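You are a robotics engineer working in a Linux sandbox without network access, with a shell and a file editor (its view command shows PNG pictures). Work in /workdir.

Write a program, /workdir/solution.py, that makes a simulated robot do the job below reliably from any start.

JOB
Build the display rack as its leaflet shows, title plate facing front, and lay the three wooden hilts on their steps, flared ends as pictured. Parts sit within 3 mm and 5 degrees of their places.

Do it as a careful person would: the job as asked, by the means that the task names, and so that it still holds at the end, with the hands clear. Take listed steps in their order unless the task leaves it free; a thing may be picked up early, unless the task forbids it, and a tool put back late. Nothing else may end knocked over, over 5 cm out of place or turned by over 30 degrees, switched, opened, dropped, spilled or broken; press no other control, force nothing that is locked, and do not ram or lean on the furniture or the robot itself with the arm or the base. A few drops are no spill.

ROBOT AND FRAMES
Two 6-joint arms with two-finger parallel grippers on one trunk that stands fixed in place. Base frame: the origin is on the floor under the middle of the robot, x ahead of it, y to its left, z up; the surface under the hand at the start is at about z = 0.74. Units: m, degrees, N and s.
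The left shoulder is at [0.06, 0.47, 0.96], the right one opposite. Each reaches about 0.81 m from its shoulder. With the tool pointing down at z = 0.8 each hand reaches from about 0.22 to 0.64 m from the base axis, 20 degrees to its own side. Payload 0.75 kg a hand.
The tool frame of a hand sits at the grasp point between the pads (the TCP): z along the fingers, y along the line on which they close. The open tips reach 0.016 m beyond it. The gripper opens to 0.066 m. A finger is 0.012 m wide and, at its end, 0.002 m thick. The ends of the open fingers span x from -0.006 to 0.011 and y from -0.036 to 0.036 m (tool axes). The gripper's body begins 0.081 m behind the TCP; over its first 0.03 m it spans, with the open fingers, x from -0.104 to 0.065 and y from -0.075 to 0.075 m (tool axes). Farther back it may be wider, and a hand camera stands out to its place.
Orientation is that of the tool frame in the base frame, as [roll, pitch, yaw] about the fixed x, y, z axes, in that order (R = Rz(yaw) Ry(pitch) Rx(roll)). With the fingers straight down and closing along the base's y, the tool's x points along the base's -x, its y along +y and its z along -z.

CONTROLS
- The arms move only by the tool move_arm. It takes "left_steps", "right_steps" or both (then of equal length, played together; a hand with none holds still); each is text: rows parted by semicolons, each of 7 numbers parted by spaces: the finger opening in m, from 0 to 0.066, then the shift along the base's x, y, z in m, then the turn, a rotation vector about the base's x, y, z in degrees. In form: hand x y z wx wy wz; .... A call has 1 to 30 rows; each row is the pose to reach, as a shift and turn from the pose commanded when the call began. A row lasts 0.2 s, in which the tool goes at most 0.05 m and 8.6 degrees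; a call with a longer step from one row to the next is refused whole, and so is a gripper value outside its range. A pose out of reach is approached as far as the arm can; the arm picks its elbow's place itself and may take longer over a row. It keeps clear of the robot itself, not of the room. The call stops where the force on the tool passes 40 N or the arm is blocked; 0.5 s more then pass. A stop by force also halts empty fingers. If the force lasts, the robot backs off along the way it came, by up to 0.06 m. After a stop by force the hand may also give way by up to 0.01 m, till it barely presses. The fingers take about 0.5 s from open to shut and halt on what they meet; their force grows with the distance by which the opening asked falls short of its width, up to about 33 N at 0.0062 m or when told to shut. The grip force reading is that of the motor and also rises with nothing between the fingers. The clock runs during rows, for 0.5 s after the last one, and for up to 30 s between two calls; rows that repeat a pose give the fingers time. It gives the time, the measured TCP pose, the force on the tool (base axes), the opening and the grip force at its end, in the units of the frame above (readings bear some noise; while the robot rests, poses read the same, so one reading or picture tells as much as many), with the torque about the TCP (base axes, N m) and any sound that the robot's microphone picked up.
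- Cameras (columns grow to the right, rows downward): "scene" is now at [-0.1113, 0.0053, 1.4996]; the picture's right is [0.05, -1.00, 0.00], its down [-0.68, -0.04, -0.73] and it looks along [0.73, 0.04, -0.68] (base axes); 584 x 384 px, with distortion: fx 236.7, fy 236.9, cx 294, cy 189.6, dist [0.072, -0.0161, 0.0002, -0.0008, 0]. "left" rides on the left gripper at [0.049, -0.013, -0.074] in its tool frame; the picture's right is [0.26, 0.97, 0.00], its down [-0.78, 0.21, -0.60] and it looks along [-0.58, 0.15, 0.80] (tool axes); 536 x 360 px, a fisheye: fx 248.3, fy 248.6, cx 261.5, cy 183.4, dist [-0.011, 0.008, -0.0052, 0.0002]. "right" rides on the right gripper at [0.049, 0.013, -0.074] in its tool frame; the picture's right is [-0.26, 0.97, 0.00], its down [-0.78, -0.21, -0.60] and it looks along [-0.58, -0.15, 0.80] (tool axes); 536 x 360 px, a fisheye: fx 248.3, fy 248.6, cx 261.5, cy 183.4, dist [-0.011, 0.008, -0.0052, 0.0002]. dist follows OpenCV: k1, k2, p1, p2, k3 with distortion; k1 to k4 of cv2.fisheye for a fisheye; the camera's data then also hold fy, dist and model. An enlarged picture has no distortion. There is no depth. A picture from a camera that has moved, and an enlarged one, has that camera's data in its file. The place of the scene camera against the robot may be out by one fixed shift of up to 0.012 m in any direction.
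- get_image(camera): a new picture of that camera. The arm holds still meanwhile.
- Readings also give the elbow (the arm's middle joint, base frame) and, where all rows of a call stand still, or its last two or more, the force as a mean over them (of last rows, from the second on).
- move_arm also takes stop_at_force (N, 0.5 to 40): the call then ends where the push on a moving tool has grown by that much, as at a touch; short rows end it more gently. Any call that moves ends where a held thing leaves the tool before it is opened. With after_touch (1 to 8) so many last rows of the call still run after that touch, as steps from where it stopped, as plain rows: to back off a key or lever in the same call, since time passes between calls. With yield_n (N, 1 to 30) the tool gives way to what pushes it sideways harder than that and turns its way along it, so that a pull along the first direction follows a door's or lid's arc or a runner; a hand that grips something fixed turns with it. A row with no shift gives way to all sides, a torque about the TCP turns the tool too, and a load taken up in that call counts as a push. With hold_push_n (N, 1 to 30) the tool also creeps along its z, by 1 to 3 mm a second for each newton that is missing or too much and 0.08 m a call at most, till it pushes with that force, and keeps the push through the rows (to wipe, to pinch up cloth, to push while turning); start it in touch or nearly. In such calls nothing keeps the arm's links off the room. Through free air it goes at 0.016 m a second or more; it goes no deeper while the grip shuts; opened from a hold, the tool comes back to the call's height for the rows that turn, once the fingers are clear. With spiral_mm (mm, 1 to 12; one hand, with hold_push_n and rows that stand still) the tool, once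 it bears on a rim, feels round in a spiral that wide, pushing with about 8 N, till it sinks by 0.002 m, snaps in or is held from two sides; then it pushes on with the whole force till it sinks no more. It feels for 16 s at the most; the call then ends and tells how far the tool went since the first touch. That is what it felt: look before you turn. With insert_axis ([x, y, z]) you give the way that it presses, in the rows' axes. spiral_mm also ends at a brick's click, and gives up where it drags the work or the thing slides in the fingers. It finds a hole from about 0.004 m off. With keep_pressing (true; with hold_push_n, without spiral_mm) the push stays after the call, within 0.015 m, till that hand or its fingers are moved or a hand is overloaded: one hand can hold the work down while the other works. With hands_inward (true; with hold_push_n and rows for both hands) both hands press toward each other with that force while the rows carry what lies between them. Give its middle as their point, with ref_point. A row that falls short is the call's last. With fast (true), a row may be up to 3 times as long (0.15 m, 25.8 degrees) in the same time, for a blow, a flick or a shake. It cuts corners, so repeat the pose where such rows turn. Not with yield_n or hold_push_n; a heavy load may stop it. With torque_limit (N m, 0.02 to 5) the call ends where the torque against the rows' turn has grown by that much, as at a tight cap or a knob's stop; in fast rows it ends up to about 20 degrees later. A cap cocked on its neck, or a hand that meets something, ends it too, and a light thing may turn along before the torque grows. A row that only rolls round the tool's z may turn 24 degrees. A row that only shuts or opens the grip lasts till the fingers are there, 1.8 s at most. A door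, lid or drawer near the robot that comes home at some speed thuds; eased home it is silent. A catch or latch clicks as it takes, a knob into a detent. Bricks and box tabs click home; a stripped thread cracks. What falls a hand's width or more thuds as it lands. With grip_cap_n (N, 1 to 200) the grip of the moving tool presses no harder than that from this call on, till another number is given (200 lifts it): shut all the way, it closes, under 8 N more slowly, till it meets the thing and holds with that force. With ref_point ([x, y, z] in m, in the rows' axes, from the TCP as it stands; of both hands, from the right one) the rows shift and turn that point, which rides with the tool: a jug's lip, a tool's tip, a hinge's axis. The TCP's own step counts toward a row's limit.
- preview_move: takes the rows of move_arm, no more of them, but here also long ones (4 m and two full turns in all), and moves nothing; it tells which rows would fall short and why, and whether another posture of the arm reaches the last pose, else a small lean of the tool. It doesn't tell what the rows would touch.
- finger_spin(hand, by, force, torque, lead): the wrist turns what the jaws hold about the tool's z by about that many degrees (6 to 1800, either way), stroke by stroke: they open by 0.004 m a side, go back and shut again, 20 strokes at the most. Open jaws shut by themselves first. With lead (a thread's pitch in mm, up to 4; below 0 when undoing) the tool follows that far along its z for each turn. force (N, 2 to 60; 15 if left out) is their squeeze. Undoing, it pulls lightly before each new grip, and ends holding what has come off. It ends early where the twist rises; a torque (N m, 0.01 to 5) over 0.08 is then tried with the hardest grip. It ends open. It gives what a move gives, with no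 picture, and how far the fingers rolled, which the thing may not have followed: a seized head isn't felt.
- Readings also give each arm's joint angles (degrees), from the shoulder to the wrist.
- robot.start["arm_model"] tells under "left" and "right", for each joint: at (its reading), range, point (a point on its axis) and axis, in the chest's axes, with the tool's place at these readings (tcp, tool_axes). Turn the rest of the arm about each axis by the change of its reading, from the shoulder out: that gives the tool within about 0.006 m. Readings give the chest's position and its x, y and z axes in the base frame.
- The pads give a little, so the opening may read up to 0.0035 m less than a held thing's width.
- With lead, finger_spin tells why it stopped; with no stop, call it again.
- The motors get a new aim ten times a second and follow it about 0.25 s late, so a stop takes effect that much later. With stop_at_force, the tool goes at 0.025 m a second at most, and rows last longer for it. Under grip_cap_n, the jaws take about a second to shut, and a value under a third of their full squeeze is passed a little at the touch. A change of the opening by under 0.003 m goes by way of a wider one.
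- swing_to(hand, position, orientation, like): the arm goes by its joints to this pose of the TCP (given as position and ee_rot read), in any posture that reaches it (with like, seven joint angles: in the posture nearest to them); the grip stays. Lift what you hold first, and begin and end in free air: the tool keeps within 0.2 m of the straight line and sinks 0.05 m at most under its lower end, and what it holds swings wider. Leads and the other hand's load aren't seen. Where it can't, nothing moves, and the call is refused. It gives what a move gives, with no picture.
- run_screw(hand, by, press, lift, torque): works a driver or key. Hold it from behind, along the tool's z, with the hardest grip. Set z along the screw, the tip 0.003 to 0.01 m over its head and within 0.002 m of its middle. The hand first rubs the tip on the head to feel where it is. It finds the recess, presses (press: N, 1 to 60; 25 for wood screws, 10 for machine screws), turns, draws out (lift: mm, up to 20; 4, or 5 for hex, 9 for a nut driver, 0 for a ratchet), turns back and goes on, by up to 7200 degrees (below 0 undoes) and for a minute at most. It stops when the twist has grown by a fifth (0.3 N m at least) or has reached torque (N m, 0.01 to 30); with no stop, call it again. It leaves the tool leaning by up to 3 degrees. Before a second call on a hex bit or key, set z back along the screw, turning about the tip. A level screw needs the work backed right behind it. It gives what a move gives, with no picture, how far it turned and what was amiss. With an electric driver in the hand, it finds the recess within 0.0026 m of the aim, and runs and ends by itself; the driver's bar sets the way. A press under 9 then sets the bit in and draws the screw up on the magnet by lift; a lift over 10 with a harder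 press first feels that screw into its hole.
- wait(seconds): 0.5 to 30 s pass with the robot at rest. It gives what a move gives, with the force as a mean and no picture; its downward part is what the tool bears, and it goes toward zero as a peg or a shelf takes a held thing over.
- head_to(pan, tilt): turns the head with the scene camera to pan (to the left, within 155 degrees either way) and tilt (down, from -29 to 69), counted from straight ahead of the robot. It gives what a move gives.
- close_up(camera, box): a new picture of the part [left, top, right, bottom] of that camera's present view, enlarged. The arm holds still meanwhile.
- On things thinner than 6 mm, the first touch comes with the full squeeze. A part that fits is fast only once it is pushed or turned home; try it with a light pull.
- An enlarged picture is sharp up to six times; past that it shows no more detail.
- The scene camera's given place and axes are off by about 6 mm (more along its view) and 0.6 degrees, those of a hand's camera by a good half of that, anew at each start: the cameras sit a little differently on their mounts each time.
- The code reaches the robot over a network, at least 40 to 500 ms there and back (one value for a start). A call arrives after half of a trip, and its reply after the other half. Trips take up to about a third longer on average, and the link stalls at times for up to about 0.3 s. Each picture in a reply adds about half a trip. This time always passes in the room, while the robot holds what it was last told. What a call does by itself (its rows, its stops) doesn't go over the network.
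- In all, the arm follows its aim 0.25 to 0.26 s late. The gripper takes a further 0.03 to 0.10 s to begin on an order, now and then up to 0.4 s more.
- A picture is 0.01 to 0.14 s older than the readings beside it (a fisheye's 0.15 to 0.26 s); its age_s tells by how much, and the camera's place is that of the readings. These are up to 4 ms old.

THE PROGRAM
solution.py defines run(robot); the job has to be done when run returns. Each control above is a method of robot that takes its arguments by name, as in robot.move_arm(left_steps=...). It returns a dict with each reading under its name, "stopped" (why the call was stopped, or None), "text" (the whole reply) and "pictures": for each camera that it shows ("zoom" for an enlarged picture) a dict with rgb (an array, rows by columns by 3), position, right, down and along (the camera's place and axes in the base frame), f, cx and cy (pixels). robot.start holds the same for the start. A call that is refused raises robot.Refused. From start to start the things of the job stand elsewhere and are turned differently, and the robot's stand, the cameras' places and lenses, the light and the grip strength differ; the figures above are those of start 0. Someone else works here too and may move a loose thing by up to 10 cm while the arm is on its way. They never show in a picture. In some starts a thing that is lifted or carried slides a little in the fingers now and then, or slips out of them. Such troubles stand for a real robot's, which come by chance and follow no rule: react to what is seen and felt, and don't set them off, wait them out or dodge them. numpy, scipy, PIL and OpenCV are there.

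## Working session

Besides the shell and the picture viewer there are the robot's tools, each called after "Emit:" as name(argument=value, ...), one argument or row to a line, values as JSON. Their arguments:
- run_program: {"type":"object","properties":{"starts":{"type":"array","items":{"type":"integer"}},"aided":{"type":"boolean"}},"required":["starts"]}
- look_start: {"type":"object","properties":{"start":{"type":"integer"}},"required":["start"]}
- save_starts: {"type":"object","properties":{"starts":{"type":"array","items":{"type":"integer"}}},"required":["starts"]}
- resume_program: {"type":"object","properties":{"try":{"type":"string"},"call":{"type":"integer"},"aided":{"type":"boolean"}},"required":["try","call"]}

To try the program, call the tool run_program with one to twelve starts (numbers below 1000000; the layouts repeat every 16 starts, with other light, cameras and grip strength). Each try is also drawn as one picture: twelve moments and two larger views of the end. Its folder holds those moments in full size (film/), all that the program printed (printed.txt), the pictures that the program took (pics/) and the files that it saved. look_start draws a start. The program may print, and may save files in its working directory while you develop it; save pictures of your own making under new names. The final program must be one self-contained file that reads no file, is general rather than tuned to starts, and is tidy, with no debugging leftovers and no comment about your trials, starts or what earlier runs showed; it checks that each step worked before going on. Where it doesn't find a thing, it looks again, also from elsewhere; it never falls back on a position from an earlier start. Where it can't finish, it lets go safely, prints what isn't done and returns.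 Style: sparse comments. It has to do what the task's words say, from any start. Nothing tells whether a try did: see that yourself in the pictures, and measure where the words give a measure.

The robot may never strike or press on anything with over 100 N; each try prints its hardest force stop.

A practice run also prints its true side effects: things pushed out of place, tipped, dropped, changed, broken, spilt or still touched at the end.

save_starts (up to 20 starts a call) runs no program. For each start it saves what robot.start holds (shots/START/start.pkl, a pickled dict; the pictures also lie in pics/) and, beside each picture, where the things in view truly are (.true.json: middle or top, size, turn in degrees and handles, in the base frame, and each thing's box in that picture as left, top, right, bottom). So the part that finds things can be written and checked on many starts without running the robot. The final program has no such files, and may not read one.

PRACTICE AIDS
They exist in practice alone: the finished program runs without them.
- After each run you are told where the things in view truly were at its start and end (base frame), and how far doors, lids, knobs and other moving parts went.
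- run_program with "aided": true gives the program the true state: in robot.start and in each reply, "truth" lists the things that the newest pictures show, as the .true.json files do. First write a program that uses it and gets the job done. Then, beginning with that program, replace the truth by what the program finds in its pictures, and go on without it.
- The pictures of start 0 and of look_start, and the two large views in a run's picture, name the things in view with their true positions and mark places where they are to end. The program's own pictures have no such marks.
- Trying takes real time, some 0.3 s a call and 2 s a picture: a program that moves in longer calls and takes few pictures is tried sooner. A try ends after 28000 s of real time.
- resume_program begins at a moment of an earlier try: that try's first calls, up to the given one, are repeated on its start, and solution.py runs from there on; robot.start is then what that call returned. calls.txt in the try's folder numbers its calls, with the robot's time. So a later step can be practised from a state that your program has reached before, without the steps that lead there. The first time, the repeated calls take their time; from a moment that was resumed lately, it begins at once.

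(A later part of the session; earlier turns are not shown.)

```bash
cd /workdir; cat src/a_geom.py; cat exp/debug.py; cat mk.py build.py
```

```text
import contextlib
import copy
import functools
import itertools

import cv2
import numpy as np
from scipy.spatial import ConvexHull
from scipy.spatial.transform import Rotation

MM = 0.001
EX, EY, EZ = np.eye(3)


# ---------------------------------------------------------------- poses

def unit(v):
    v = np.asarray(v, float)
    return v / np.maximum(np.linalg.norm(v, axis=-1, keepdims=True), 1e-12)


def rotv(v):
    return cv2.Rodrigues(np.asarray(v, float))[0]


def rot(axis, degrees):
    return rotv(unit(axis) * np.radians(degrees))


def logr(R):
    return Rotation.from_matrix(R).as_rotvec()


def angle(R):
    return np.degrees(np.arccos(np.clip((np.trace(R[:3, :3]) - 1) / 2, -1, 1)))


def between(a, b):
    return np.degrees(np.arccos(np.clip(unit(a) @ unit(b), -1, 1)))


def align(a, b):
    c = np.cross(a, b)
    return rot(c, between(a, b)) if np.linalg.norm(c) > 1e-9 else np.eye(3)


def pose(p=(0, 0, 0), R=None):
    T = np.eye(4)
    T[:3, 3] = p
    if R is not None:
        T[:3, :3] = R
    return T


def at(x, y, z, yaw=0):
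    return pose(np.array([x, y, z]) * MM, rot(EZ, yaw))


def inv(T):
    return pose(-T[:3, :3].T @ T[:3, 3], T[:3, :3].T)


def apply(T, P):
    return np.asarray(P) @ T[:3, :3].T + T[:3, 3]


def shifted(T, d):
    return pose(T[:3, 3] + d, T[:3, :3])


def nudge(T, d):
    return T @ pose(d[:3], rotv(d[3:]))


def offset(A, B):
    D = inv(A) @ B
    return np.r_[D[:3, 3], logr(D[:3, :3])]


def gap(A, B):
    return np.linalg.norm(A[:3, 3] - B[:3, 3]), angle(A[:3, :3].T @ B[:3, :3])


def blend(A, B, s):
    return pose(A[:3, 3] + s * (B[:3, 3] - A[:3, 3]), rotv(s * logr(B[:3, :3] @ A[:3, :3].T)) @ A[:3, :3])


def spread(mm, degrees):
    return np.r_[np.broadcast_to(mm, 3) * MM, np.radians(np.broadcast_to(degrees, 3))]


# ---------------------------------------------------------------- shapes

class Convex:
    def __init__(self, points):
        hull = ConvexHull(points)
        self.points = np.asarray(points)[hull.vertices]
        planes = np.unique(np.round(hull.equations, 6), axis=0)
        self.n, self.d = planes[:, :3], planes[:, 3]
        self.centre = (self.points.min(0) + self.points.max(0)) / 2
        self.radius = np.linalg.norm(self.points - self.centre, axis=1).max()
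        pitch = max(2.5 * MM, self.radius / 14)
        normals = hull.equations[:, :3]
        self.ridges = [(*hull.points[np.intersect1d(hull.simplices[i], hull.simplices[j])], normals[i], normals[j])
                       for i, near in enumerate(hull.neighbors) for j in near if i < j and normals[i] @ normals[j] < 0.999]
        skin = np.vstack([np.linspace(a, b, 2 + int(np.linalg.norm(a - b) / pitch)) for a, b, _, _ in self.ridges])
        self.skin = np.unique(np.round(skin, 5), axis=0)

    def moved(self, T):
        other = copy.copy(self)
        other.n = self.n @ T[:3, :3].T
        other.d = self.d - other.n @ T[:3, 3]
        other.centre, other.skin = apply(T, self.centre), apply(T, self.skin)
        return other

    def distance(self, P):
        return (P @ self.n.T + self.d).max(-1)

    def blocks(self, eye, P, grow):
        ray = P - eye
        s = np.clip(ray @ (self.centre - eye) / (ray * ray).sum(1), 0, 1)
        near = np.linalg.norm(eye + s[:, None] * ray - self.centre, axis=1) < self.radius + 2 * abs(grow)
        if near.any():
            rate = ray[near] @ self.n.T
            rate[np.abs(rate) < 1e-12] = 1e-12
            t = (grow - self.d - self.n @ eye) / rate
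            enter = np.where(rate < 0, t, 0).max(1)
            leave = np.where(rate > 0, t, 1).min(1)
            near[near] = np.maximum(enter, 0) < np.minimum(leave, 1)
        return near


class Shape:
    """Edges to look for and convex solids that hide them. Built in mm, kept in m."""

    def __init__(self, tone=0):
        self.tone = tone
        self.rows, self.cones, self.solids, self.groups = [], [], [], 0
        self._table = None

    def edge(self, a, b, n1, n2, bevel=0.0, weight=1.0, sign=0, outline=False, same=False):
        self.groups += not same
        self.rows.append(np.r_[np.multiply(a, MM), np.multiply(b, MM), n1, n2, bevel * MM, weight, sign,
                               outline, self.groups])
        return self

    @property
    def table(self):
        if self._table is None:
            self._table = np.array(self.rows).reshape(-1, 17)
        return self._table

    @property
    def points(self):
        return np.vstack([s.points for s in self.solids])

    def solid(self, points):
        self.solids.append(Convex(np.asarray(points, float) * MM))
        return self

    def block(self, x, y, z):
        return self.solid(list(itertools.product(x, y, z)))

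    def faceted(self, points, bevel):
        for a, b, n1, n2 in self.solid(points).solids[-1].ridges:
            self.edge(a / MM, b / MM, n1, n2, bevel)
        return self

    def box(self, x, y, z, bevel=0.0, foot=0.0, weight=1.0):
        ends = (x, y, z)
        for k in range(3):
            i, j = (k + 1) % 3, (k + 2) % 3
            for a, b in itertools.product((0, 1), (0, 1)):
                p = np.zeros((2, 3))
                p[:, k], p[:, i], p[:, j] = ends[k], ends[i][a], ends[j][b]
                w = foot if p[:, 2].max() == z[0] else 1
                if w:
                    self.edge(*p, np.eye(3)[i] * (2 * a - 1), np.eye(3)[j] * (2 * b - 1), bevel, w * weight)
        return self.block(x, y, z)

    def slab(self, outline, half, bevel=0.0, skip=()):
        """An anticlockwise outline in x, z drawn out along y."""
        p = np.array(outline, float)
        side = unit(np.roll(p, -1, 0) - p)
        normal = np.c_[side[:, 1], np.zeros(len(p)), -side[:, 0]]
        for i in range(len(p)):
            j = (i + 1) % len(p)
            if i not in skip:
                for s in (-1, 1):
                    self.edge([p[i, 0], s * half, p[i, 1]], [p[j, 0], s * half, p[j, 1]], normal[i], s * EY, bevel)
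            convex = side[i, 0] * side[j, 1] - side[i, 1] * side[j, 0] > 0
            if convex or not (i in skip or j in skip):
                self.edge([p[j, 0], -half, p[j, 1]], [p[j, 0], half, p[j, 1]], normal[i], normal[j],
                          bevel * convex, 1 if convex else 0.5)
        return self

    def rim(self, corners, normal, weight=1.0, sign=0, curved=False):
        """The mouth of a hole; sign 1 says that the hole is the darker side."""
        c = np.array(corners, float)
        for i, (a, b) in enumerate(zip(c, np.roll(c, -1, 0))):
            inward = unit(np.cross(normal, b - a))
            inward *= np.sign(inward @ (c.mean(0) - a))
            self.edge(a, b, normal, inward, -1, weight, sign, same=curved and i % 4 > 0)
        return self

    def slot(self, x, y, z, length, width, sign=1):
        return self.rim([[x + i * length / 2, y + j * width / 2, z]
                         for i, j in ((-1, -1), (1, -1), (1, 1), (-1, 1))], EZ, sign=sign)

    def bore(self, x, y, z, radius, up=1):
        a = np.arange(16) * np.pi / 8
        r = radius * 1.013
        return self.rim(np.c_[x + r * np.cos(a), y + r * np.sin(a), np.full(16, z)], up * EZ, sign=1, curved=True)

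    def turned(self, profile, x=0.0, y=0.0, creases=(), body=None, outline=True):
        """A profile of (z, radius) points turned about an axis along z."""
        p = np.array(profile, float)
        side = unit(np.diff(p, axis=0))
        normal = np.c_[-side[:, 1], side[:, 0]]
        a = np.arange(25) * np.pi / 12
        ring = np.c_[np.cos(a), np.sin(a), np.zeros(25)]
        centre = np.array([x, y, 0.0])
        for i in range(len(p) - 1) if outline else ():
            if abs(side[i, 0]) > 0.3:
                self.groups += 2
                self.cones.append((centre * MM, p[i] * MM, p[i + 1] * MM, normal[i], self.groups))
            if i and side[i - 1, 0] * side[i, 1] - side[i - 1, 1] * side[i, 0] < -0.3 or i in creases:
                c = centre + p[i, 0] * EZ + ring * p[i, 1] * 1.006
                for k in range(24):
                    out = unit(ring[k] + ring[k + 1])
                    self.edge(c[k], c[k + 1], *(n[0] * EZ + n[1] * out for n in normal[i - 1:i + 1]),
                              outline=i not in creases, same=k % 6 > 0)
        for piece in body or [profile]:
            self.solid([centre + z * EZ + r * e for z, r in piece for e in ring[:24:2]])
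        return self

    def edges(self, eye):
        """Rows of a, b, outward, weight, sign, group of the edges that face the eye."""
        e = self.table
        a, b, n1, n2 = e[:, 0:3], e[:, 3:6], e[:, 6:9], e[:, 9:12]
        bevel, weight, sign, outline, group = e[:, 12:].T
        sight = unit(eye - (a + b) / 2)
        f1, f2 = (n1 * sight).sum(1), (n2 * sight).sum(1)
        hole = bevel < 0
        contour = ~hole & (np.minimum(f1, f2) < 0.04)
        keep = np.where(hole, f1 > 0.12, (np.maximum(f1, f2) > 0.05) & (contour | (outline == 0)))
        mid = unit(n1 + n2)
        across = unit(np.cross(b - a, sight))
        across *= np.sign((across * mid).sum(1))[:, None]
        out = np.where(contour[:, None], across, mid)
        move = np.maximum(bevel, 0)[:, None] * (out - mid / np.maximum((mid * n1).sum(1), 0.3)[:, None])
        out = np.where(hole[:, None], -n2, out)
        sign = np.where(contour, self.tone, sign)
        weight = weight * np.where(contour | hole, 1, 0.6)
        rows = [np.c_[a + move, b + move, out, weight, sign, group][keep]]
        for centre, p, q, n, group in self.cones:
            v = eye - centre
            c = (n[1] * p[1] + n[0] * (p[0] - v[2])) / (n[1] * np.hypot(v[0], v[1]) + 1e-12)
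            for k in (0, 1) if abs(c) < 0.97 else ():
                phi = np.arctan2(v[1], v[0]) + (2 * k - 1) * np.arccos(c)
                d = np.array([np.cos(phi), np.sin(phi), 0])
                rows.append(np.r_[centre + p[0] * EZ + p[1] * d, centre + q[0] * EZ + q[1] * d,
                                  n[0] * EZ + n[1] * d, 1, self.tone, group - k][None])
        return np.vstack(rows)


class Obstacles:
    def __init__(self, solids):
        self.solids = solids
        self.n = np.vstack([s.n for s in solids])
        self.d = np.concatenate([s.d for s in solids])
        self.first = np.cumsum([0] + [len(s.d) for s in solids[:-1]])

    def clearance(self, placed, enough=30 * MM, floor=-1.0):
        """The least distance to shapes at poses, or about so; gives up below the floor."""
        for T, shape in placed:
            for solid in shape.solids:
                rough = np.maximum.reduceat(self.n @ apply(T, solid.centre) + self.d, self.first) - solid.radius
                near = np.flatnonzero(rough < enough)
                mine = solid.moved(T) if len(near) else None
                for i in near[np.argsort(rough[near])]:
                    other = self.solids[i]
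                    if mine.distance(other.centre) - other.radius < enough:
                        enough = min(enough, other.distance(mine.skin).min(), mine.distance(other.skin).min())
                        if enough < floor:
                            return enough
        return enough


def solids_of(placed):
    return [solid.moved(T) for T, shape in placed for solid in shape.solids]


def carried(sigma, X):
    """The covariance of a pose at X in a frame whose own pose has that spread."""
    A = np.kron(np.eye(2), X[:3, :3].T)
    A[:3, 3:] = X[:3, :3].T @ np.cross(np.eye(3), X[:3, 3]).T
    return A @ np.diag(np.square(sigma)) @ A.T


import pickle, time, traceback
np.set_printoptions(precision=2,suppress=True,linewidth=220)
RESUME=None; STOP_AFTER=None; MAXT=99; NT=[]
class Skip(BaseException): pass
def stop_now(): NT.clear(); raise Skip
LOG=[]; STATES={}; OUT=open('trace.txt','w')
def say(*a): print(*a,file=OUT,flush=True)
class Wrap:
    def __init__(s,r,n=0): s.r=r; s.start=r.start; s.Refused=r.Refused; s.n=n; s.t=0; s.pic=0
    def __getattr__(s,n):
        def f(**k):
            o=getattr(s.r,n)(**k); s.n+=1; s.t=o.get('time',s.t); s.last=o
            LOG.append((s.n,n,k,{a:b for a,b in o.items() if a not in('pictures','text')}))
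            snd=[l for l in o['text'].split('\n') if 'sound' in l.lower() or 'hear' in l.lower()]
            if snd: say('   SOUND',s.n,snd)
            return o
        return f
def overlay(view,marks,gain=1.3):
    im=np.ascontiguousarray((255*(view.rgb/255.)**(1/gain)).astype(np.uint8)[...,::-1])
    for m in marks:
        uv=view.project(apply(m.thing.world,m.P)); sup=getattr(m,'support',np.zeros(len(m)))
        for p,s in zip(uv,sup): cv2.circle(im,(int(p[0]*16),int(p[1]*16)),11,(0,255,0) if s>0.4 else (0,0,255),-1,cv2.LINE_AA,4)
    return im
def mmdeg(d): return np.r_[d[:3]*1000,np.degrees(d[3:])].round(1)
def diff(A,B): return np.r_[(B-A)[:3,3]*1000,np.degrees(logr(B[:3,:3]@A[:3,:3].T))]
def toolinfo(T): z=T[:3,2]; return 'tilt %2.0f az %4.0f camz %.1f'%(between(z,-EZ),np.degrees(np.arctan2(z[1],z[0])),(T@nominal_mount(1))[2,2])
def patch(cls):
    def deco(f):
        old=getattr(cls,f.__name__); setattr(cls,f.__name__,lambda self,*a,**k:f(old,self,*a,**k))
    return deco
@patch(Job)
def look(old,self,arm,parts=(),goal=None):
    hosts=goal.hosts if goal else []
    t=time.process_time(); rel=[p.T for p in parts]; hb=[h.world for h in hosts]; c0=arm.camera.T
    fit=old(self,arm,parts,goal); n=self.robot.n; V=fit.views
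    Q=lambda *a:' '.join('%.2f/%d'%fit.quality(*a,view=v) for v in V)
    s='  look %d %s q%s cam %s'%(n,arm.name[0],Q(),mmdeg(offset(c0,arm.camera.T))[:3])
    for p,T in zip(parts,rel): C=pose(p.kind.centre); s+=' | %s m%.2f %s %s'%(p.name,p.merit,Q(p),mmdeg(offset(T@C,p.T@C)))
    for h,T in zip(hosts,hb): s+=' | host %.2f/%d %s roll %.1f'%(*fit.quality(h),(h.T[:3,3]*1000).round(1),np.degrees(logr(h.T[:3,:3]))[0])
    if getattr(self,'watch',None): s+=' SHORT %.2f'%(self.watch[0].short(self.watch[1])*1000)
    say(s); cv2.imwrite('o_%04d.jpg'%n,np.hstack([np.pad(overlay(v,[m for m in fit.marks if m.view is v]),((0,max(w.size[1] for w in V)-v.size[1]),(0,0),(0,0))) for v in V]),[1,88])
    return fit
@patch(Job)
def close_on(old,self,arm,part,grasp):
    T=part.world@grasp.T; say(' close_on',self.robot.n,arm.name,part.name,toolinfo(T),'at',(apply(grasp.T,[0.003,0,0.013])*1000).round(),'w',grasp.width,'centre',(part.centre*1000).round(1))
    try: old(self,arm,part,grasp)
    finally: say('   closed',self.robot.n,'width %.1f'%arm.width,'off',diff(T,arm.tool.world))
@patch(Job)
def set_in(old,self,arm,goal):
    T=arm.tool_for(goal.world); q=arm.solve(T,0); self.goal=goal; self.pushes=0; self.tries=0
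    say(' set_in',self.robot.n,goal.name,arm.name,toolinfo(T),None if q is None else np.degrees(q).round()); part=arm.held
    old(self,arm,goal); say('   result',diff(goal.world,part.world),'merit %.2f'%part.merit)
    SUM.append('%d/%d'%(self.pushes,self.tries))
@patch(Arm)
def inch(old,self,point,targets,way):
    if self.held is None:
        loc=apply(inv(self.tool.world),point); due=old(self,point,targets,way); say('   prod inch',JOB[0].robot.n,'want %.2f got %s'%((targets[-1]-point)@way*1000,((apply(self.tool.world,loc)-point)*1000).round(2))); return due
    j=JOB[0]; g=j.goal; loc=apply(inv(self.held.world),point); due=old(self,point,targets,way); N=lambda p:g.error(shifted(g.world,p-apply(g.world,g.nose)))
    isnose=np.linalg.norm(loc-g.nose)<0.012
    e=g.error(self.held.world) if isnose else N(apply(self.held.world,loc)); ew=N(targets[-1]); ed=N(due); h=ew[0]-g.depth
    j.pushes+=len(targets)>2; j.tries+=abs(h-4.5)<0.3
    say('   %s %d h %.1f->%.1f aim %s plan %s err %s rot %s F %s'%('slide' if not isnose else 'PUSH' if h<0 else 'inch',j.robot.n,h,e[0]-g.depth,ew[1].round(1),(ed[1]-ew[1]).round(1),(e[1]-ew[1]).round(1),diff(g.world,self.held.world)[3:].round(1),np.round(j.robot.last[self.name+'_contact_force'])))
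    return due
@patch(Arm)
def stir(old,self,moves):
    j=JOB[0]; g=j.goal; old(self,moves); e=g.error(self.held.world); SUM.append('s')
    say('   STIR %d h %.1f err %s F %s'%(j.robot.n,e[0]-g.depth,e[1].round(1),np.round(j.robot.last[self.name+'_contact_force'])))
@patch(Job)
def press_home(old,self,arm,goal):
    r=old(self,arm,goal); say('   home',self.robot.n,r,diff(goal.world,arm.held.world),'w %.1f'%arm.width); return r
@patch(Job)
def slide_home(old,self,arm,goal):
    r=old(self,arm,goal); say('   home',self.robot.n,r,diff(goal.world,arm.held.world),'w %.1f'%arm.width); return r
@patch(Job)
def push_home(old,self,goal,part):
    say(' nudge',self.robot.n,'short %.1f'%(goal.short(part)*1000)); SUM.append('N'); self.watch=(goal,part)
    try: old(self,goal,part)
    finally: self.watch=None
    say('   result',diff(goal.world,part.world))
@patch(Planner)
def prod(old,self,*a):
    r=old(self,*a); say('   prod',r[0].name,toolinfo(pose(R=r[1]))); return r
@patch(Job)
def hand_over(old,self,giver,X,grasp): say(' hand_over',self.robot.n,(X[:3,3]*1000).round(),toolinfo(giver.tool_for(X))); SUM.append('H'); old(self,giver,X,grasp)
@patch(Job)
def put_down(old,self,*a): say(' put_down',self.robot.n); SUM.append('PUT'); old(self,*a)
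@patch(Job)
def search(old,self,kind): say(' search',self.robot.n,kind.name); SUM.append('SEARCH'); old(self,kind)
@patch(Job)
def sight(old,self,arm,part):
    r=old(self,arm,part)
    if not r: say('   NOT AS EXPECTED',part.merit); SUM.append('moved')
    return r
@patch(Trouble)
def __init__(old,self,*a):
    old(self,*a)
    if JOB: say(' TROUBLE',JOB[0].robot.n,a[0][:100],[round(x.width,1) for x in JOB[0].arms.values()]); SUM.append('T'); NT.append(1)
@patch(Job)
def recover(old,self,*a): (len(NT)>MAXT) and stop_now(); old(self,*a)
@patch(Bench)
def hunt(old,self,*a,**k):
    n=len(self.parts); t=time.process_time(); old(self,*a,**k)
    say('  hunt %.1fs'%(time.process_time()-t),k,[(p.name,round(p.merit,2),(p.centre*1000).round().astype(int).tolist(),round(between(p.world[:3,2],EZ))) for p in self.parts[n:]])
ARM=('base','mount','error','doubt','told','bias','way','aim','q','opening','width','mount_quality')
def snapshot(j):
    b=j.bench; fr=[None,b.plinth,j.arms[1].camera,j.arms[-1].camera]+b.parts
    return dict(parts=[(p.name,p.T,fr.index(p.parent),p.placed,getattr(p,'play',None)) for p in b.parts],plinth=b.plinth.T,head=(b.head.T,b.head.cov),
        whole=dict(f=b.whole.f[0],fy=b.whole.f[1],cx=b.whole.c[0],cy=b.whole.c[1],model=b.whole.model,dist=b.whole.k,shape=b.whole.rgb.shape),
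        arms={s:({k:copy.deepcopy(getattr(a,k)) for k in ARM},a.tool.T,fr.index(a.held)) for s,a in j.arms.items()},goals=[fr.index(g.part) if g.part in fr else 0 for g in j.goals])
def restore(j,st):
    b=j.bench; K={k.name:k for k in b.kinds}; b.parts=[Part(K[p[0]],p[1],FLAT) for p in st['parts']]; fr=[None,b.plinth,j.arms[1].camera,j.arms[-1].camera]+b.parts
    for p,d in zip(b.parts,st['parts']): p.parent,p.placed,p.play,p.merit=fr[d[2]],d[3],d[4],0.8
    b.plinth.T=st['plinth']; b.head=Frame(st['head'][0]); b.head.cov=st['head'][1]; b.whole=View(dict(st['whole'],rgb=np.zeros(st['whole']['shape'],np.uint8)),b.head)
    for s,(d,T,h) in st['arms'].items():
        a=j.arms[s]; a.__dict__.update(d); a.tool.T=T; a.held=fr[h]; a.place(a.q)
        for sd,f in zip(SIDES,a.fingers): f.T=at(0,sd*a.width/2,0)
    for g,i in zip(j.goals,st['goals']):
        g.part=fr[i]
        if g.part: g.part.play=g.play
@patch(Job)
def advance(old,self,goal):
    STATES[self.robot.n]=dict(snapshot(self),time=self.robot.t); pickle.dump(STATES,open('states.pkl','wb')); say('-- state',self.robot.n,goal.name,'t=%.0f'%self.robot.t); old(self,goal)
class Done(BaseException): pass
@patch(Job)
def achieve(old,self,goal):
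    if goal.part: return
    if goal.host.part is None or any(u.part is None for u in goal.uprights) or goal.name in SKIP: return
    SUM.clear(); NT.clear(); say('=====',goal.name,self.robot.n)
    try: old(self,goal)
    except (Skip,Trouble):
        SUM.append('FAILED'); FAILS.append(1)
        try: self.recover(goal,True)
        except (Skip,Trouble): raise Done
        if len(FAILS)>2: raise Done
    finally: ALL.append('%s: %s'%(goal.name.replace(' saddle of step ','').replace('right','R').replace('left','L'),' '.join(SUM)))
    if STOP_AFTER and goal.name==STOP_AFTER: raise Done
SUM=[]; ALL=[]; JOB=[]; FAILS=[]; SKIP=()
@patch(Job)
def __init__(old,self,robot):
    if RESUME:
        keep=Arm.anchor,Arm.calibrate; Arm.anchor=lambda s:None; Arm.calibrate=lambda s,v:None; robot.start=RESUME['start']
    old(self,robot); JOB.append(self)
    if RESUME: Arm.anchor,Arm.calibrate=keep; restore(self,RESUME['state']); self.get_bearings=lambda:None
_run=run
def run(robot):
    global RESUME
    if RESUME: RESUME=min(RESUME,key=lambda r:abs(r['time']-robot.start['time']))
    robot=Wrap(robot,RESUME['call'] if RESUME else 0); t=time.time(); robot.t=robot.start['time']
    st=dict(robot.start); st['pictures']={k:dict(p,rgb=np.zeros((8,8,3),np.uint8)) for k,p in st.get('pictures',{}).items()}; STATES['start']=RESUME['start'] if RESUME else st
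    try: _run(robot)
    except Done: pass
    except Exception: say(traceback.format_exc()); print(traceback.format_exc()[-900:])
    finally:
        pickle.dump(LOG,open('log.pkl','wb')); print(' | '.join(ALL)); print('calls',robot.n,'sim %.0f real %.0f cpu %.0f'%(robot.t,time.time()-t,time.process_time()))
        if JOB: pickle.dump([(p.name,p.centre,p.world) for p in JOB[0].bench.parts],open('end.pkl','wb'))
"""./py mk.py [stop=NAME] [resume=RUN:CALL] [extra files]: debug build"""
import sys,glob,pickle,base64,zlib
s=''.join(open(f).read() for f in sorted(glob.glob('/workdir/src/*.py')))+open('/workdir/exp/debug.py').read()
for a in sys.argv[1:]:
    if a.startswith('stop='): s+='\nSTOP_AFTER=%r\n'%a[5:]
    elif a.startswith('skip='): s+='\nSKIP=%r\n'%a[5:].split(',')
    elif a.startswith('maxt='): s+='\nMAXT=%s\n'%a[5:]
    elif a.startswith('resume='):
        R=[]
        for x in a[7:].split(','):
            run,call=x.split(':'); S=pickle.load(open('/workdir/runs/%s/states.pkl'%run,'rb')); t=[float(l.split()[1]) for l in open('/workdir/runs/%s/calls.txt'%run) if l.split()[0]==call][0]
            R.append(dict(start=S['start'],state=S[int(call)],call=int(call),time=t))
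        s+='\nimport base64,zlib\nRESUME=pickle.loads(zlib.decompress(base64.b64decode(%r)))\n'%base64.b64encode(zlib.compress(pickle.dumps(R)))
    else: s+=open(a).read()
compile(s,'solution.py','exec'); open('/workdir/solution.py','w').write(s)
import sys,glob
parts=[open(f).read() for f in sorted(glob.glob('/workdir/src/*.py'))]+[open(f).read() for f in sys.argv[1:]]
open('/workdir/solution.py','w').write(''.join(parts))
compile(''.join(parts),'solution.py','exec')
```

```bash
cd /workdir; cat src/b_vision.py; cat tmp/sim.py; cat tmp/tr.sh; ls tmp/*.py
```

```text
# ---------------------------------------------------------------- model-based vision

class Frame:
    """A pose under a parent frame, with a prior for fitting and an optional shape."""

    def __init__(self, T=None, parent=None, shape=None, name="", grow=-0.4 * MM):
        self.T = np.eye(4) if T is None else T
        self.parent, self.shape, self.name, self.grow = parent, shape, name, grow
        self.mean, self.root, self.cov = self.T, np.eye(6) * 1e3, np.eye(6) * 1e-6

    @property
    def world(self):
        return self.T if self.parent is None else self.parent.world @ self.T

    def under(self, other):
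        return self is other or (self.parent is not None and self.parent.under(other))

    def attach(self, parent):
        self.T = self.world if parent is None else inv(parent.world) @ self.world
        self.parent = parent

    def expect(self, sigma, T=None):
        if T is not None:
            self.T = T
        self.mean = self.T
        self.cov = np.diag(np.square(sigma)) if np.ndim(sigma) == 1 else sigma
        self.root = np.linalg.cholesky(np.linalg.inv(self.cov)).T
        return self


class View:
    def __init__(self, picture, frame):
        self.frame = frame
        self.f = np.array([picture["f"], picture.get("fy", picture["f"])], float)
        self.c = np.array([picture["cx"], picture["cy"]], float)
        self.model = picture.get("model", "pinhole")
        self.k = np.array(picture.get("dist", np.zeros(5)), float)
        self.rgb = np.asarray(picture["rgb"])
        self.size = np.array(self.rgb.shape[1::-1])
        self.image = cv2.GaussianBlur(self.rgb.astype(np.float32), (0, 0), 0.7)
        self.blurred = {0: self.image}
        self.bystanders = []

    def smooth(self, sigma):
        if sigma not in self.blurred:
            self.blurred[sigma] = cv2.GaussianBlur(self.image, (0, 0), sigma)
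        return self.blurred[sigma]

    def pixels(self, P):
        k = self.k
        if self.model == "fisheye":
            r = np.maximum(np.hypot(P[..., 0], P[..., 1]), 1e-12)
            t = np.minimum(np.arctan2(r, P[..., 2]), 1.7)
            s = t * t
            return P[..., :2] * (t * (1 + s * (k[0] + s * (k[1] + s * (k[2] + s * k[3])))) / r)[..., None] * self.f + self.c
        p = P[..., :2] / np.maximum(P[..., 2:], 1e-4)
        if self.model != "pinhole":
            x, y = p[..., 0], p[..., 1]
            s = np.minimum(x * x + y * y, 3)
            p = p * (1 + s * (k[0] + s * k[1]))[..., None] + np.stack(
                [2 * k[2] * x * y + k[3] * (s + 2 * x * x), k[2] * (s + 2 * y * y) + 2 * k[3] * x * y], -1)
        return p * self.f + self.c

    def project(self, P):
        return self.pixels(apply(inv(self.frame.world), P))

    def rays(self, uv):
        """World directions of pixels."""
        p = ((np.asarray(uv, float).reshape(-1, 2) - self.c) / self.f)
        if self.model == "fisheye":
            r = np.maximum(np.linalg.norm(p, axis=1), 1e-9)
            t = r.copy()
            for _ in range(5):
                t = r / (1 + t * t * np.polyval(self.k[3::-1], t * t))
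            d = np.c_[p * (np.sin(t) / r)[:, None], np.cos(t)]
        else:
            q = cv2.undistortPoints(p[:, None], np.eye(3), self.k)[:, 0]
            d = unit(np.c_[q, np.ones(len(q))])
        return d @ self.frame.world[:3, :3].T

    def on_plane(self, uv, z):
        eye, d = self.frame.world[:3, 3], self.rays(uv)
        return eye + d * ((z - eye[2]) / np.minimum(d[:, 2], -1e-3))[:, None]

    def inside(self, uv, margin=4):
        ok = ((uv > margin) & (uv < self.size - 1 - margin)).all(-1)
        if self.model == "fisheye":
            ok &= np.linalg.norm((uv - self.c) / self.f, axis=-1) < 1.0
        return ok

    def derivative(self, P):
        return np.stack([self.pixels(P + e * 1e-5) - self.pixels(P - e * 1e-5) for e in np.eye(3)], -1) / 2e-5


def hidden(eye, P, things):
    out = np.zeros(len(P), bool)
    for thing in things:
        back = inv(thing.world)
        e, Q = apply(back, eye), apply(back, P)
        for solid in thing.shape.solids:
            out |= solid.blocks(e, Q, thing.grow)
    return out


def lookup(image, uv):
    flat = np.clip(uv, -5, 5000).astype(np.float32).reshape(-1, 2)
    pad = -len(flat) % 1024
    flat = np.vstack([flat, np.zeros((pad, 2), np.float32)]).reshape(-1, 1024, 2)
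    values = cv2.remap(image, flat, None, cv2.INTER_LINEAR, borderMode=cv2.BORDER_REPLICATE)
    return values.reshape((-1,) + image.shape[2:])[:uv.size // 2].reshape(uv.shape[:-1] + image.shape[2:])


class Marks:
    """Points along the visible edges of one thing in one view."""

    def __init__(self, view, thing, blockers, spacing=5.0):
        self.view, self.thing = view, thing
        eye = view.frame.world[:3, 3]
        e = thing.shape.edges(apply(inv(thing.world), eye))
        T = inv(view.frame.world) @ thing.world
        a, b = apply(T, e[:, 0:3]), apply(T, e[:, 3:6])
        length = np.arccos(np.clip((unit(a) * unit(b)).sum(1), -1, 1)) * view.f[0]
        count = np.clip(np.round(length / spacing), length > 1.2, 80).astype(int)
        i = np.repeat(np.arange(len(e)), count)
        s = (np.arange(len(i)) - np.repeat(np.cumsum(count) - count, count) + 0.5) / count[i]
        ra, rb = np.linalg.norm(a, axis=1)[i], np.linalg.norm(b, axis=1)[i]
        s = s * ra / (s * ra + (1 - s) * rb)
        P = e[i, 0:3] + s[:, None] * (e[i, 3:6] - e[i, 0:3])
        Q = apply(T, P)
        ok = view.inside(view.pixels(Q)) & (Q[:, 2] > 0.01)
        if ok.any():
            ok[ok] = ~hidden(eye, apply(thing.world, P[ok]), blockers + view.bystanders)
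        self.index, self.share, self.P, e, Q = i[ok], s[ok], P[ok], e[i[ok]], Q[ok]
        D = view.derivative(Q) @ T[:3, :3]
        along = unit(np.einsum("nij,nj->ni", D, e[:, 3:6] - e[:, 0:3]))
        normal = np.c_[-along[:, 1], along[:, 0]]
        self.normal = normal * np.where(np.einsum("ni,nij,nj->n", normal, D, e[:, 6:9]) < 0, -1, 1)[:, None]
        self.uv = view.pixels(Q)
        self.weight, self.sign, self.group = e[:, 9], e[:, 10], e[:, 11].astype(int)
        self.scale = view.f[0] / np.linalg.norm(Q, axis=1)

    def __len__(self):
        return len(self.P)

    def linear(self, free):
        """How far each point has gone along its normal, and the derivative by the free frames."""
        camera = self.view.frame.world
        X = apply(self.thing.world, self.P)
        Q = apply(inv(camera), X)
        g = np.einsum("ni,nij->nj", self.normal, self.view.derivative(Q)) @ camera[:3, :3].T
        J = np.zeros((len(X), 6 * len(free)))
        for k, frame in enumerate(free):
            s = int(self.thing.under(frame)) - int(self.view.frame.under(frame))
            if s:
                W = frame.world
                h = g @ W[:3, :3]
                J[:, 6 * k:6 * k + 6] = s * np.c_[h, np.cross(apply(inv(W), X), h)]
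        return ((self.view.pixels(Q) - self.uv) * self.normal).sum(1), J

    def contrast(self, reach, blur=0):
        """Edge strength along each normal at whole pixels, and its gain for the brightness there."""
        s = np.arange(-reach - 1, reach + 2)
        along = np.c_[self.normal[:, 1], -self.normal[:, 0]]
        uv = self.uv[:, None] + s[None, :, None] * self.normal[:, None]
        image = self.view.smooth(blur)
        lines = [lookup(image, uv + t * along[:, None]) for t in (-1.5, 0, 1.5)]
        mean = sum(lines) / 3
        step = (mean[:, 2:] - mean[:, :-2]) / 2
        strength = np.sqrt((step ** 2).mean(-1))
        skew = np.sqrt((((lines[2] - lines[0])[:, 1:-1] / 3) ** 2).mean(-1))
        strength = strength * (strength ** 2 / (strength ** 2 + 3 * skew ** 2 + 1e-6))
        wrong = self.sign[:, None] * step.sum(-1) < 0
        gain = 8 / np.sqrt(mean[:, 1:-1].mean(-1) + 12)
        return np.where(wrong, 0.25, 1) * strength * self.view.inside(uv[:, 1:-1], 1), gain

    def find_edges(self, reach):
        c, gain = self.contrast(reach)
        left, mid, right = c[:, :-2], c[:, 1:-1], c[:, 2:]
        level = mid * gain[:, 1:-1]
        peak = np.where((mid > left) & (mid >= right) & (level > 0.9), level, 0)
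        place = np.arange(1 - reach, reach) + 0.5 * (left - right) / np.minimum(left - 2 * mid + right, -1e-6)
        best = np.argsort(-peak, 1)[:, :4]
        self.found, self.strength = np.take_along_axis(place, best, 1), np.take_along_axis(peak, best, 1)

    def match(self, moved, tolerance):
        """Residual and weight of the likeliest edge for each point."""
        r = self.found - moved[:, None]
        tolerance = tolerance + 0.08 * MM * self.scale[:, None]
        trust = self.strength ** 2 / (self.strength ** 2 + 9)
        fit = np.maximum(1 - (r / (2.2 * tolerance)) ** 2, 0) ** 2
        best = np.argmax(fit * trust * self.strength ** 0.3, 1)[:, None]
        self.residual, self.support = (np.take_along_axis(v, best, 1)[:, 0] for v in (r, fit * trust))
        crowd = np.bincount(self.group, self.support)[self.group]
        variance = 0.5 ** 2 + crowd * (0.15 ** 2 + (0.1 * MM * self.scale) ** 2)
        return self.residual, self.support * self.weight / variance


class Fit:
    """Moves the free frames until the edges of the things lie on the edges in the views."""

    def __init__(self, views, things, blockers, free):
        self.views, self.things, self.blockers, self.free = views, things, blockers, free
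        self.marks = []

    def mark(self, spacing):
        marks = (Marks(v, t, self.blockers, spacing) for v in self.views for t in self.things
                 if any(t.under(f) != v.frame.under(f) for f in self.free))
        self.marks = [m for m in marks if len(m)]
        return bool(self.marks)

    def prior(self):
        n = len(self.free)
        H, g = np.zeros((6 * n, 6 * n)), np.zeros(6 * n)
        for k, frame in enumerate(self.free):
            part = slice(6 * k, 6 * k + 6)
            H[part, part] = frame.root.T @ frame.root
            g[part] = H[part, part] @ offset(frame.T, frame.mean)
        return H, g

    def step(self, d):
        for k, frame in enumerate(self.free):
            frame.T = nudge(frame.T, d[6 * k:6 * k + 6])

    def search(self, rounds=3, count=1500):
        """Random search within the priors, on edge strength that sharpens from round to round."""
        rng = np.random.default_rng(0)
        H, g = self.prior()
        root = np.linalg.cholesky(np.linalg.inv(H))
        for stage in range(rounds):
            if not self.mark(9.0):
                return self
            J = np.vstack([m.linear(self.free)[1] for m in self.marks])
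            wander = np.percentile(np.linalg.norm(J @ root, axis=1), 80)
            reach = int(np.clip(3 * wander, 6, 90))
            profile = np.vstack([np.multiply(*m.contrast(reach, 1.0 if wander < 8 else 2.0)) for m in self.marks])
            weight = np.concatenate([m.weight / np.sqrt(len(m) + 20) for m in self.marks])
            if len(J) > 500:
                some = rng.choice(len(J), 500, replace=False)
                J, profile, weight = J[some], profile[some], weight[some]
            profile = (profile / (profile + 3)).astype(np.float32)
            weight = weight / weight.sum()
            H, g = self.prior()
            centre = np.linalg.solve(H, g)
            seeds, width = np.zeros((1, len(H))), 1.0
            for _ in range(5):
                blur = max(0.8, 0.22 * wander * width)
                soft = cv2.GaussianBlur(profile, (2 * int(3 * blur) + 1, 1), blur)
                soft = np.pad(soft - soft.mean(1, keepdims=True), ((0, 0), (1, 1)))
                d = seeds[rng.integers(len(seeds), size=count)] + width * rng.standard_normal((count, len(H))) @ root.T
                d[:len(seeds)] = seeds
                column = np.clip(np.rint(d @ J.T).astype(int) + reach + 1, 0, 2 * reach + 2)
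                score = soft[np.arange(len(J)), column] @ weight
                score -= 0.002 * np.einsum("ni,ij,nj->n", d - centre, H, d - centre) / len(self.free)
                seeds, width = d[np.argsort(-score)[:20]], width * 0.55
            self.step(seeds[0])
            root = root * 0.4
        return self

    def refine(self, tolerances=(3.0, 1.5, 0.9)):
        H = self.prior()[0]
        for tolerance in tolerances:
            if not self.mark(5.0):
                break
            for m in self.marks:
                m.find_edges(int(3 * tolerance + 4))
            for _ in range(4):
                H, g = self.prior()
                for m in self.marks:
                    moved, J = m.linear(self.free)
                    r, w = m.match(moved, tolerance)
                    H += J.T @ (J * w[:, None])
                    g += J.T @ (r * w)
                self.step(np.linalg.solve(H, g))
        self.cov = np.linalg.inv(H)
        for k, frame in enumerate(self.free):
            frame.cov = self.cov[6 * k:6 * k + 6, 6 * k:6 * k + 6]
        return self

    def quality(self, *things, view=None):
        """The share of the edge points that found their edge, and their number."""
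        marks = [m for m in self.marks if (not things or m.thing in things) and view in (None, m.view)]
        total = sum(m.weight.sum() for m in marks)
        return sum((m.support * m.weight).sum() for m in marks) / (total + 1e-9), sum(map(len, marks))


def camera_pose(picture):
    R = np.array([picture[k] for k in ("right", "down", "along")], float).T
    u, _, v = np.linalg.svd(R)
    return pose(picture["position"], u @ v)
"""kinematic dry run of the job on the true layouts, no vision"""
from dev import *
import time
def truth(n):
    d=json.load(open('/workdir/shots/%d/pics/000_scene.true.json'%(n%16))); return d['things'] if isinstance(d,dict) else d
def toolinfo(T):
    z=T[:3,2]; return 'tilt %2.0f az %4.0f camz %.1f'%(between(z,-EZ),np.degrees(np.arctan2(z[1],z[0])),(T@nominal_mount(1))[2,2])
class Fake:
    def __init__(s,n):
        s.start=pickle.load(open('/workdir/shots/%d/start.pkl'%n,'rb')); s.t=0; s.calls=0; s.looks=0; s.worst=[]
        s.ch={k:Chain(s.start['arm_model'][k],s.start['chest position']) for k in ('left','right')}
        s.q={k:np.radians(np.array(s.start[k+'_joint angles'])[JOINTS]) for k in s.ch}; s.w={k:0.066 for k in s.ch}; s.catch={k:0 for k in s.ch}
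    def reply(s):
        r={'stopped':None,'time':s.t,'text':''}; s.calls+=1
        for k in s.ch:
            T=s.ch[k].fk(s.q[k]); r[k+'_position']=T[:3,3]; r[k+'_ee_rot']=Rotation.from_matrix(T[:3,:3]).as_euler('xyz',degrees=True)
            r[k+'_joint angles']=np.degrees(np.insert(s.q[k],2,0)); r[k+'_grip_width']=max(s.w[k],s.catch[k]); r[k+'_contact_force']=np.zeros(3)
        return r
    def swing_to(s,**k): return s.reply()
    def move_arm(s,**k):
        for side in s.ch:
            if side+'_steps' in k:
                A=s.ch[side].fk(s.q[side]); rows=[np.array(r.split(),float) for r in k[side+'_steps'].split(';')]; s.t+=0.2*len(rows)+0.8
                for r in rows:
                    T=pose(A[:3,3]+r[1:4],rotv(np.radians(r[4:]))@A[:3,:3]); q=min(s.ch[side].solutions(T,-0.01),key=lambda q:np.abs(q-s.q[side]).sum(),default=None); s.w[side]=r[0]
                    if q is None or np.abs(q-s.q[side]).max()>0.8: print('   !! row unreachable/jump',side,None if q is None else np.degrees(q-s.q[side]))
                    if q is not None: s.q[side]=q
        return s.reply()
Arm.calibrate=lambda s,v:None
Arm.play=lambda s,q:(np.zeros(6),np.full(6,1e-9))
class F: views=[None]
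def look(self,arm,parts=(),goal=None):
    r=getattr(self.robot,'r',self.robot); r.t+=0.5; r.looks+=1
    for p in parts:
        p.merit=0.8
        if getattr(p,'placed',0): continue
        g=getattr(self,'seating',None)
        if g is not None and g.firm and p.parent is not None and g.error(p.world)[0]<0: p.T=inv(p.parent.world)@shifted(p.world,g.way*g.error(p.world)[0]*MM)
    return F
if os.environ.get('SMOKE'):
    real=Job.look; fake=look; SEEN={}
    def get_image(s,camera):
        p=dict(s.start['pictures'][camera]); T=s.ch[camera].fk(s.q[camera])@nominal_mount(1 if camera=='left' else -1)
        p.update(position=T[:3,3],right=T[:3,0],down=T[:3,1],along=T[:3,2]); return {'pictures':{camera:p},'text':''}
    def close_up(s,camera,box):
        p=s.start['pictures']['scene']; k=584/(box[2]-box[0])
        return {'pictures':{'zoom':dict(rgb=p['rgb'],f=p['f']*k,cx=(p['cx']-box[0])*k,cy=(p['cy']-box[1])*k)},'text':''}
    Fake.get_image=get_image; Fake.close_up=close_up
    def look(self,arm,parts=(),goal=None):
        b=self.bench
        key=(goal and goal.name,len(parts))
        if key not in SEEN:
            fr=b.things+[b.head,arm.camera,arm.tool]; keep=[f.T for f in fr]; e=arm.error,arm.doubt,arm.q
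            SEEN[key]=real(self,arm,parts,goal)
            for f,T in zip(fr,keep): f.T=T
            arm.error,arm.doubt,arm.q=e
        fake(self,arm,parts,goal); return SEEN[key]
Job.look=look
def search(s,k):
    p=PUT.pop(); LINE.append('PUT %s'%(p.centre*1000).round()); s.bench.parts.append(Part(k,shifted(p.world,-EZ*(p.shape.points@p.world[2,:3]+p.world[2,3]).min()),FLAT))
PUT=[]; _put=Job.put_down
def put(s,arm,g): p=arm.held; _put(s,arm,g); search(s,p.kind) if not PUT.append(p) else 0
Job.put_down=put
Job.search=search
_close=Job.close_on
def close_on(self,arm,part,grasp):
    getattr(self.robot,'r',self.robot).catch[arm.name]=(grasp.width-1)*MM; _close(self,arm,part,grasp)
    LINE.append('%s[%s w%.0f p%s]'%(arm.name[0].upper(),toolinfo(arm.tool.world),grasp.width,(apply(grasp.T,[0.003,0,0.013])*1000).round().astype(int)))
Job.close_on=close_on
_set=Job.set_in
def set_in(self,arm,goal):
    g=Grasp(inv(arm.held.world)@arm.tool.world,arm.width+1); T=goal.world@g.T; q=arm.solve(T,0)
    LINE.append('-> %s bend %.2f wrist %.2f room %.1f'%(toolinfo(T),q[2]-.2,q[4],self.obstacles(arm).clearance(arm.hand(T,g.opening-4))*1000))
    self.seating=goal; _set(self,arm,goal); self.seating=None
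Job.set_in=set_in
if os.environ.get('SMOKE'):
    os.makedirs('tmp/smoke',exist_ok=True); os.chdir('tmp/smoke'); exec(open('/workdir/exp/debug.py').read())
def build(n):
    r=Fake(n); r.Refused=KeyError; r=Wrap(r) if os.environ.get('SMOKE') else r; j=Job(r); tr=truth(n); U=min([t['centre'] for t in tr if t['name']=='stepped upright'],key=lambda c:c[1]); O=np.array([U[0]-0.0575,U[1]-0.215,0.752])
    K={k.name:k for k in j.bench.kinds}
    def add(name,R,c): k=K[name]; j.bench.parts.append(Part(k,pose(c-R@k.centre,R),FLAT))
    for t in tr:
        c=np.array(t['centre'])-O; n=t['name']; R=rot(EZ,t['yaw']+90)
        if n=='stepped upright': add('upright',np.eye(3),c)
        if n=='hilt saddle': add('saddle',R@rot(EX if t['tilt']>80 else EY,t['tilt']),c)
        if n=='locking peg': add('peg',R,c)
        if n=='oak tie rail': add('rail',rot(EZ,t['yaw']),c)
        if 'wooden hilt' in n: add(n.replace('wooden ',''),rot(EZ,t['yaw'])@rot(EY,90),c)
    for k in j.bench.kinds:
        if j.bench.missing(k) and k.homes: j.bench.parts.append(Part(k,k.homes[0],FLAT))
    for a in j.arms.values(): a.follow([a.rest])
    for a in j.arms.values(): a.base=pose(-O); a.place(a.q)
    p=r.start['pictures']['scene']; j.bench.head=Frame(pose(-O)@camera_pose(p)); j.bench.whole=View(p,j.bench.head)
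    return j
if __name__=='__main__':
  for n in map(int,sys.argv[1:]):
    j=build(n); print('== layout',n)
    for g in j.goals:
        LINE=[]; t=time.time(); t0=j.robot.t
        try: j.achieve(g)
        except Trouble as e: print('FAILED',e,LINE); break
        if g.name==os.environ.get('STOP'): j.goals[:]=j.goals[:j.goals.index(g)+1]
        print('%-16s %4.1fs %3.0f'%(g.name.replace(' of step','')[:16],time.time()-t,j.robot.t-t0),' '.join(LINE),flush=True)
    print('sim',j.robot.t,'calls',j.robot.calls,'looks',j.robot.looks)
#!/bin/bash
# tr.sh RUN FROM TO : compact trace
sed -n "/$2/,/${3:-ZZZZ}/p" runs/$1/trace.txt | sed -E 's/ plan \[[^]]*\]//; s/ F \[.*//; s/\[ +/[/g; s/ +/ /g; s/-0\. /0 /g; s/-0\.\]/0]/g; s/([0-9])\. /\1 /g; s/([0-9])\.\]/\1]/g; s/ +\]/]/g' | { if [ -z "$H" ]; then sed -E 's/ \| host [^|S]*//g'; else cat; fi; } | cut -c1-${W:-170}
tmp/cal.py
tmp/debug_before_e.py
tmp/e.py
tmp/ed.py
tmp/fg.py
tmp/fl.py
tmp/fl2.py
tmp/g.py
tmp/h1.py
tmp/jr.py
tmp/jr2.py
tmp/jr3.py
tmp/lay.py
tmp/lg.py
tmp/m1.py
tmp/m2.py
tmp/mk_before_e.py
tmp/pic.py
tmp/s2.py
tmp/s3.py
tmp/sc.py
tmp/sc2.py
tmp/sc3.py
tmp/sc4.py
tmp/sim.py
tmp/sim_before_e.py
tmp/t1.py
tmp/t2.py
tmp/v.py
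```

```bash
cd /workdir; cat tmp/sc4.py; cat tmp/ed.py; cat dev.py; cat tmp/lg.py; ls runs | tail -12; cat runs/023_start34/printed.txt | head -30
```

```text
exec(open('tmp/sc3.py').read().split('def loss')[0])
st=pickle.load(open('shots/3/start.pkl','rb')); ch=Chain(st['arm_model']['left'],st['chest position'])
p=[171,816,29,991,101,872]; a,b,c=parts(p); d=np.min([a,b,c],0)
for i in list(np.argsort(-d*y)[:8])+list(np.argsort(d+1000*y)[:5]):
    T=ch.fk(Q[i]); P=A[i]; e=np.stack([P[:,0]-p[0],P[:,2]-p[1]],-1); k=np.argmin(np.linalg.norm(np.maximum(e,0),axis=-1)+np.minimum(e.max(-1),0))
    print(y[i],np.degrees(Q[i]).round(),a[i].round(),c[i].round(),'near',P[k].round(),'in tool',(apply(inv(T),P[k]/1000)*1000).round(),'-x in tool',-T[0,:3].round(2),'tcp',(T[:3,3]*1000).round())
def sub(f,a,b,n=1):
    p='/workdir/'+f; s=open(p).read()
    assert s.count(a)>=1,('missing',f,a[:60])
    assert n!=1 or s.count(a)==1,('twice',f,a[:60])
    open(p,'w').write(s.replace(a,b))
def cut(f,start,end,new):
    p='/workdir/'+f; s=open(p).read(); i=s.index(start); j=s.index(end,i+1) if end else len(s)
    open(p,'w').write(s[:i]+new+s[j:])
import json,pickle,glob,os,sys
def _load(*names):
    for n in names:
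        exec(compile(open('/workdir/src/'+n+'.py').read(),n+'.py','exec'),globals())
_load(*sorted(os.path.basename(f)[:-3] for f in glob.glob('/workdir/src/*.py')))
np.set_printoptions(precision=2,suppress=True,linewidth=200)
def loadpic(n):
    c=json.load(open(n+'.json')); c['rgb']=cv2.imread(n+'.png')[...,::-1].copy(); return c
def draw(view,marks,scale=2,crop=None,gain=1.0,dots=True):
    im=view.rgb
    if gain!=1: im=(255*(im/255.)**(1/gain)).astype(np.uint8)
    im=cv2.resize(im[...,::-1],None,fx=scale,fy=scale,interpolation=cv2.INTER_CUBIC)
    for m in marks:
        if m.view is not view: continue
        uv=view.project(apply(m.thing.world,m.P))
        sup=getattr(m,'support',np.zeros(len(m)))
        for p,s in zip(uv,sup):
            q=(p+0.5)*scale-0.5
            cv2.circle(im,(int(q[0]*16),int(q[1]*16)),14,(0,255,0) if s>0.4 else (0,0,255),-1,cv2.LINE_AA,4)
    if crop is not None:
        l,t,r,b=[int(c*scale) for c in crop]; im=im[t:b,l:r]
    return im
def sheet(ims,cols,out='/workdir/tmp/a.png'):
    w=max(i.shape[1] for i in ims);h=max(i.shape[0] for i in ims)
    M=np.zeros((h*((len(ims)+cols-1)//cols),w*cols,3),np.uint8)
    for k,i in enumerate(ims): M[k//cols*h:k//cols*h+i.shape[0],k%cols*w:k%cols*w+i.shape[1]]=i
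    cv2.imwrite(out,M)
import sys,pickle,numpy as np
np.set_printoptions(precision=3,suppress=True,linewidth=200)
L=pickle.load(open('runs/%s/log.pkl'%sys.argv[1],'rb')); a,b=int(sys.argv[2]),int(sys.argv[3])
for n,name,k,o in L:
    if a<=n<=b and name in('move_arm','swing_to'):
        side=k.get('hand') or ('left' if 'left_steps' in k else 'right'); rows=k.get(side+'_steps','').split(';')
        print(n,name,side,len(rows),rows[-1],'|',np.array(o[side+'_position']),np.round(o[side+'_joint angles']),o[side+'_grip_width'],np.round(o[side+'_contact_force']),o['stopped'])
021_start29
021_start34
021_start48
022_start22
022_start29
022_start34
022_start48
023_start22
023_start29
023_start34
023_start48
024_start3
right upright: the upright jams
right peg: the peg can't be seen in the fingers
right peg: the peg can't be seen in the fingers
right saddle of step 3: the saddle wasn't caught
right saddle of step 3: the saddle wasn't caught
right saddle of step 2: the saddle wasn't caught
right saddle of step 2: the saddle wasn't caught
R upR: H s s s T s 1/1 | L upR: H H 1/1 | rail: s 1/1 s 1/1 N | R peg: H s s T T FAILED PUT | L peg: s s 2/2 | R3: T T FAILED | R2: H T H T FAILED PUT
calls 557 sim 1067 real 2046 cpu 287
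```

```bash
cd /workdir; W=200 tmp/tr.sh 023_start48 '===== right peg' '===== left peg' | head -70
```

```text
===== right peg 218
-- state 218 right peg t=370
 look 222 l q0.76/689 cam [-1.9 -1 0.6] | peg m0.81 0.81/56 [-0.3 -0.3 -0.1 -0.6 0.9 0]
 look 224 l q0.76/577 cam [-0.6 0.3 -0.5] | peg m0.80 0.80/48 [0.1 -0.1 0.3 0.2 -0.1 0]
 close_on 224 left peg tilt 44 az 62 camz -1.0 at [0 1 52] w 14.8 centre [-118.2 246.9 30.1]
 closed 228 width 13.5 off [0.11 1.09 -0.61 0.2 -0.04 -0.21]
 look 231 l q0.78/655 cam [-1.6 -0.5 0.8] | peg m0.76 0.76/25 [0.7 -0.8 1.1 0.1 -0.6 0.3]
-- state 231 right peg t=405
 hand_over 231 [-55 -86 130] tilt 78 az -76 camz -0.5
 look 234 l q0.61/307 cam [0.9 -0.5 -0.2] | peg m0.55 0.57/24 [0.4 0 0.2 0.4 -1.6 0]
 TROUBLE 234 the right arm doesn't reach that far [0.2, 13.3]
-- state 234 right peg t=416
 hand_over 234 [-55 -86 129] tilt 77 az -76 camz -0.6
 look 236 l q0.81/204 cam [-0.5 -0.5 -0.3] | peg m0.75 0.75/27 [-1.4 -2.4 1.3 -4.5 3.2 0.2]
 TROUBLE 236 the right arm doesn't reach that far [0.2, 13.3]
 put_down 236
 TROUBLE 240 the left arm refuses: row 9 steps farther than a row can; nothing moved [0.2, 13.2]
```

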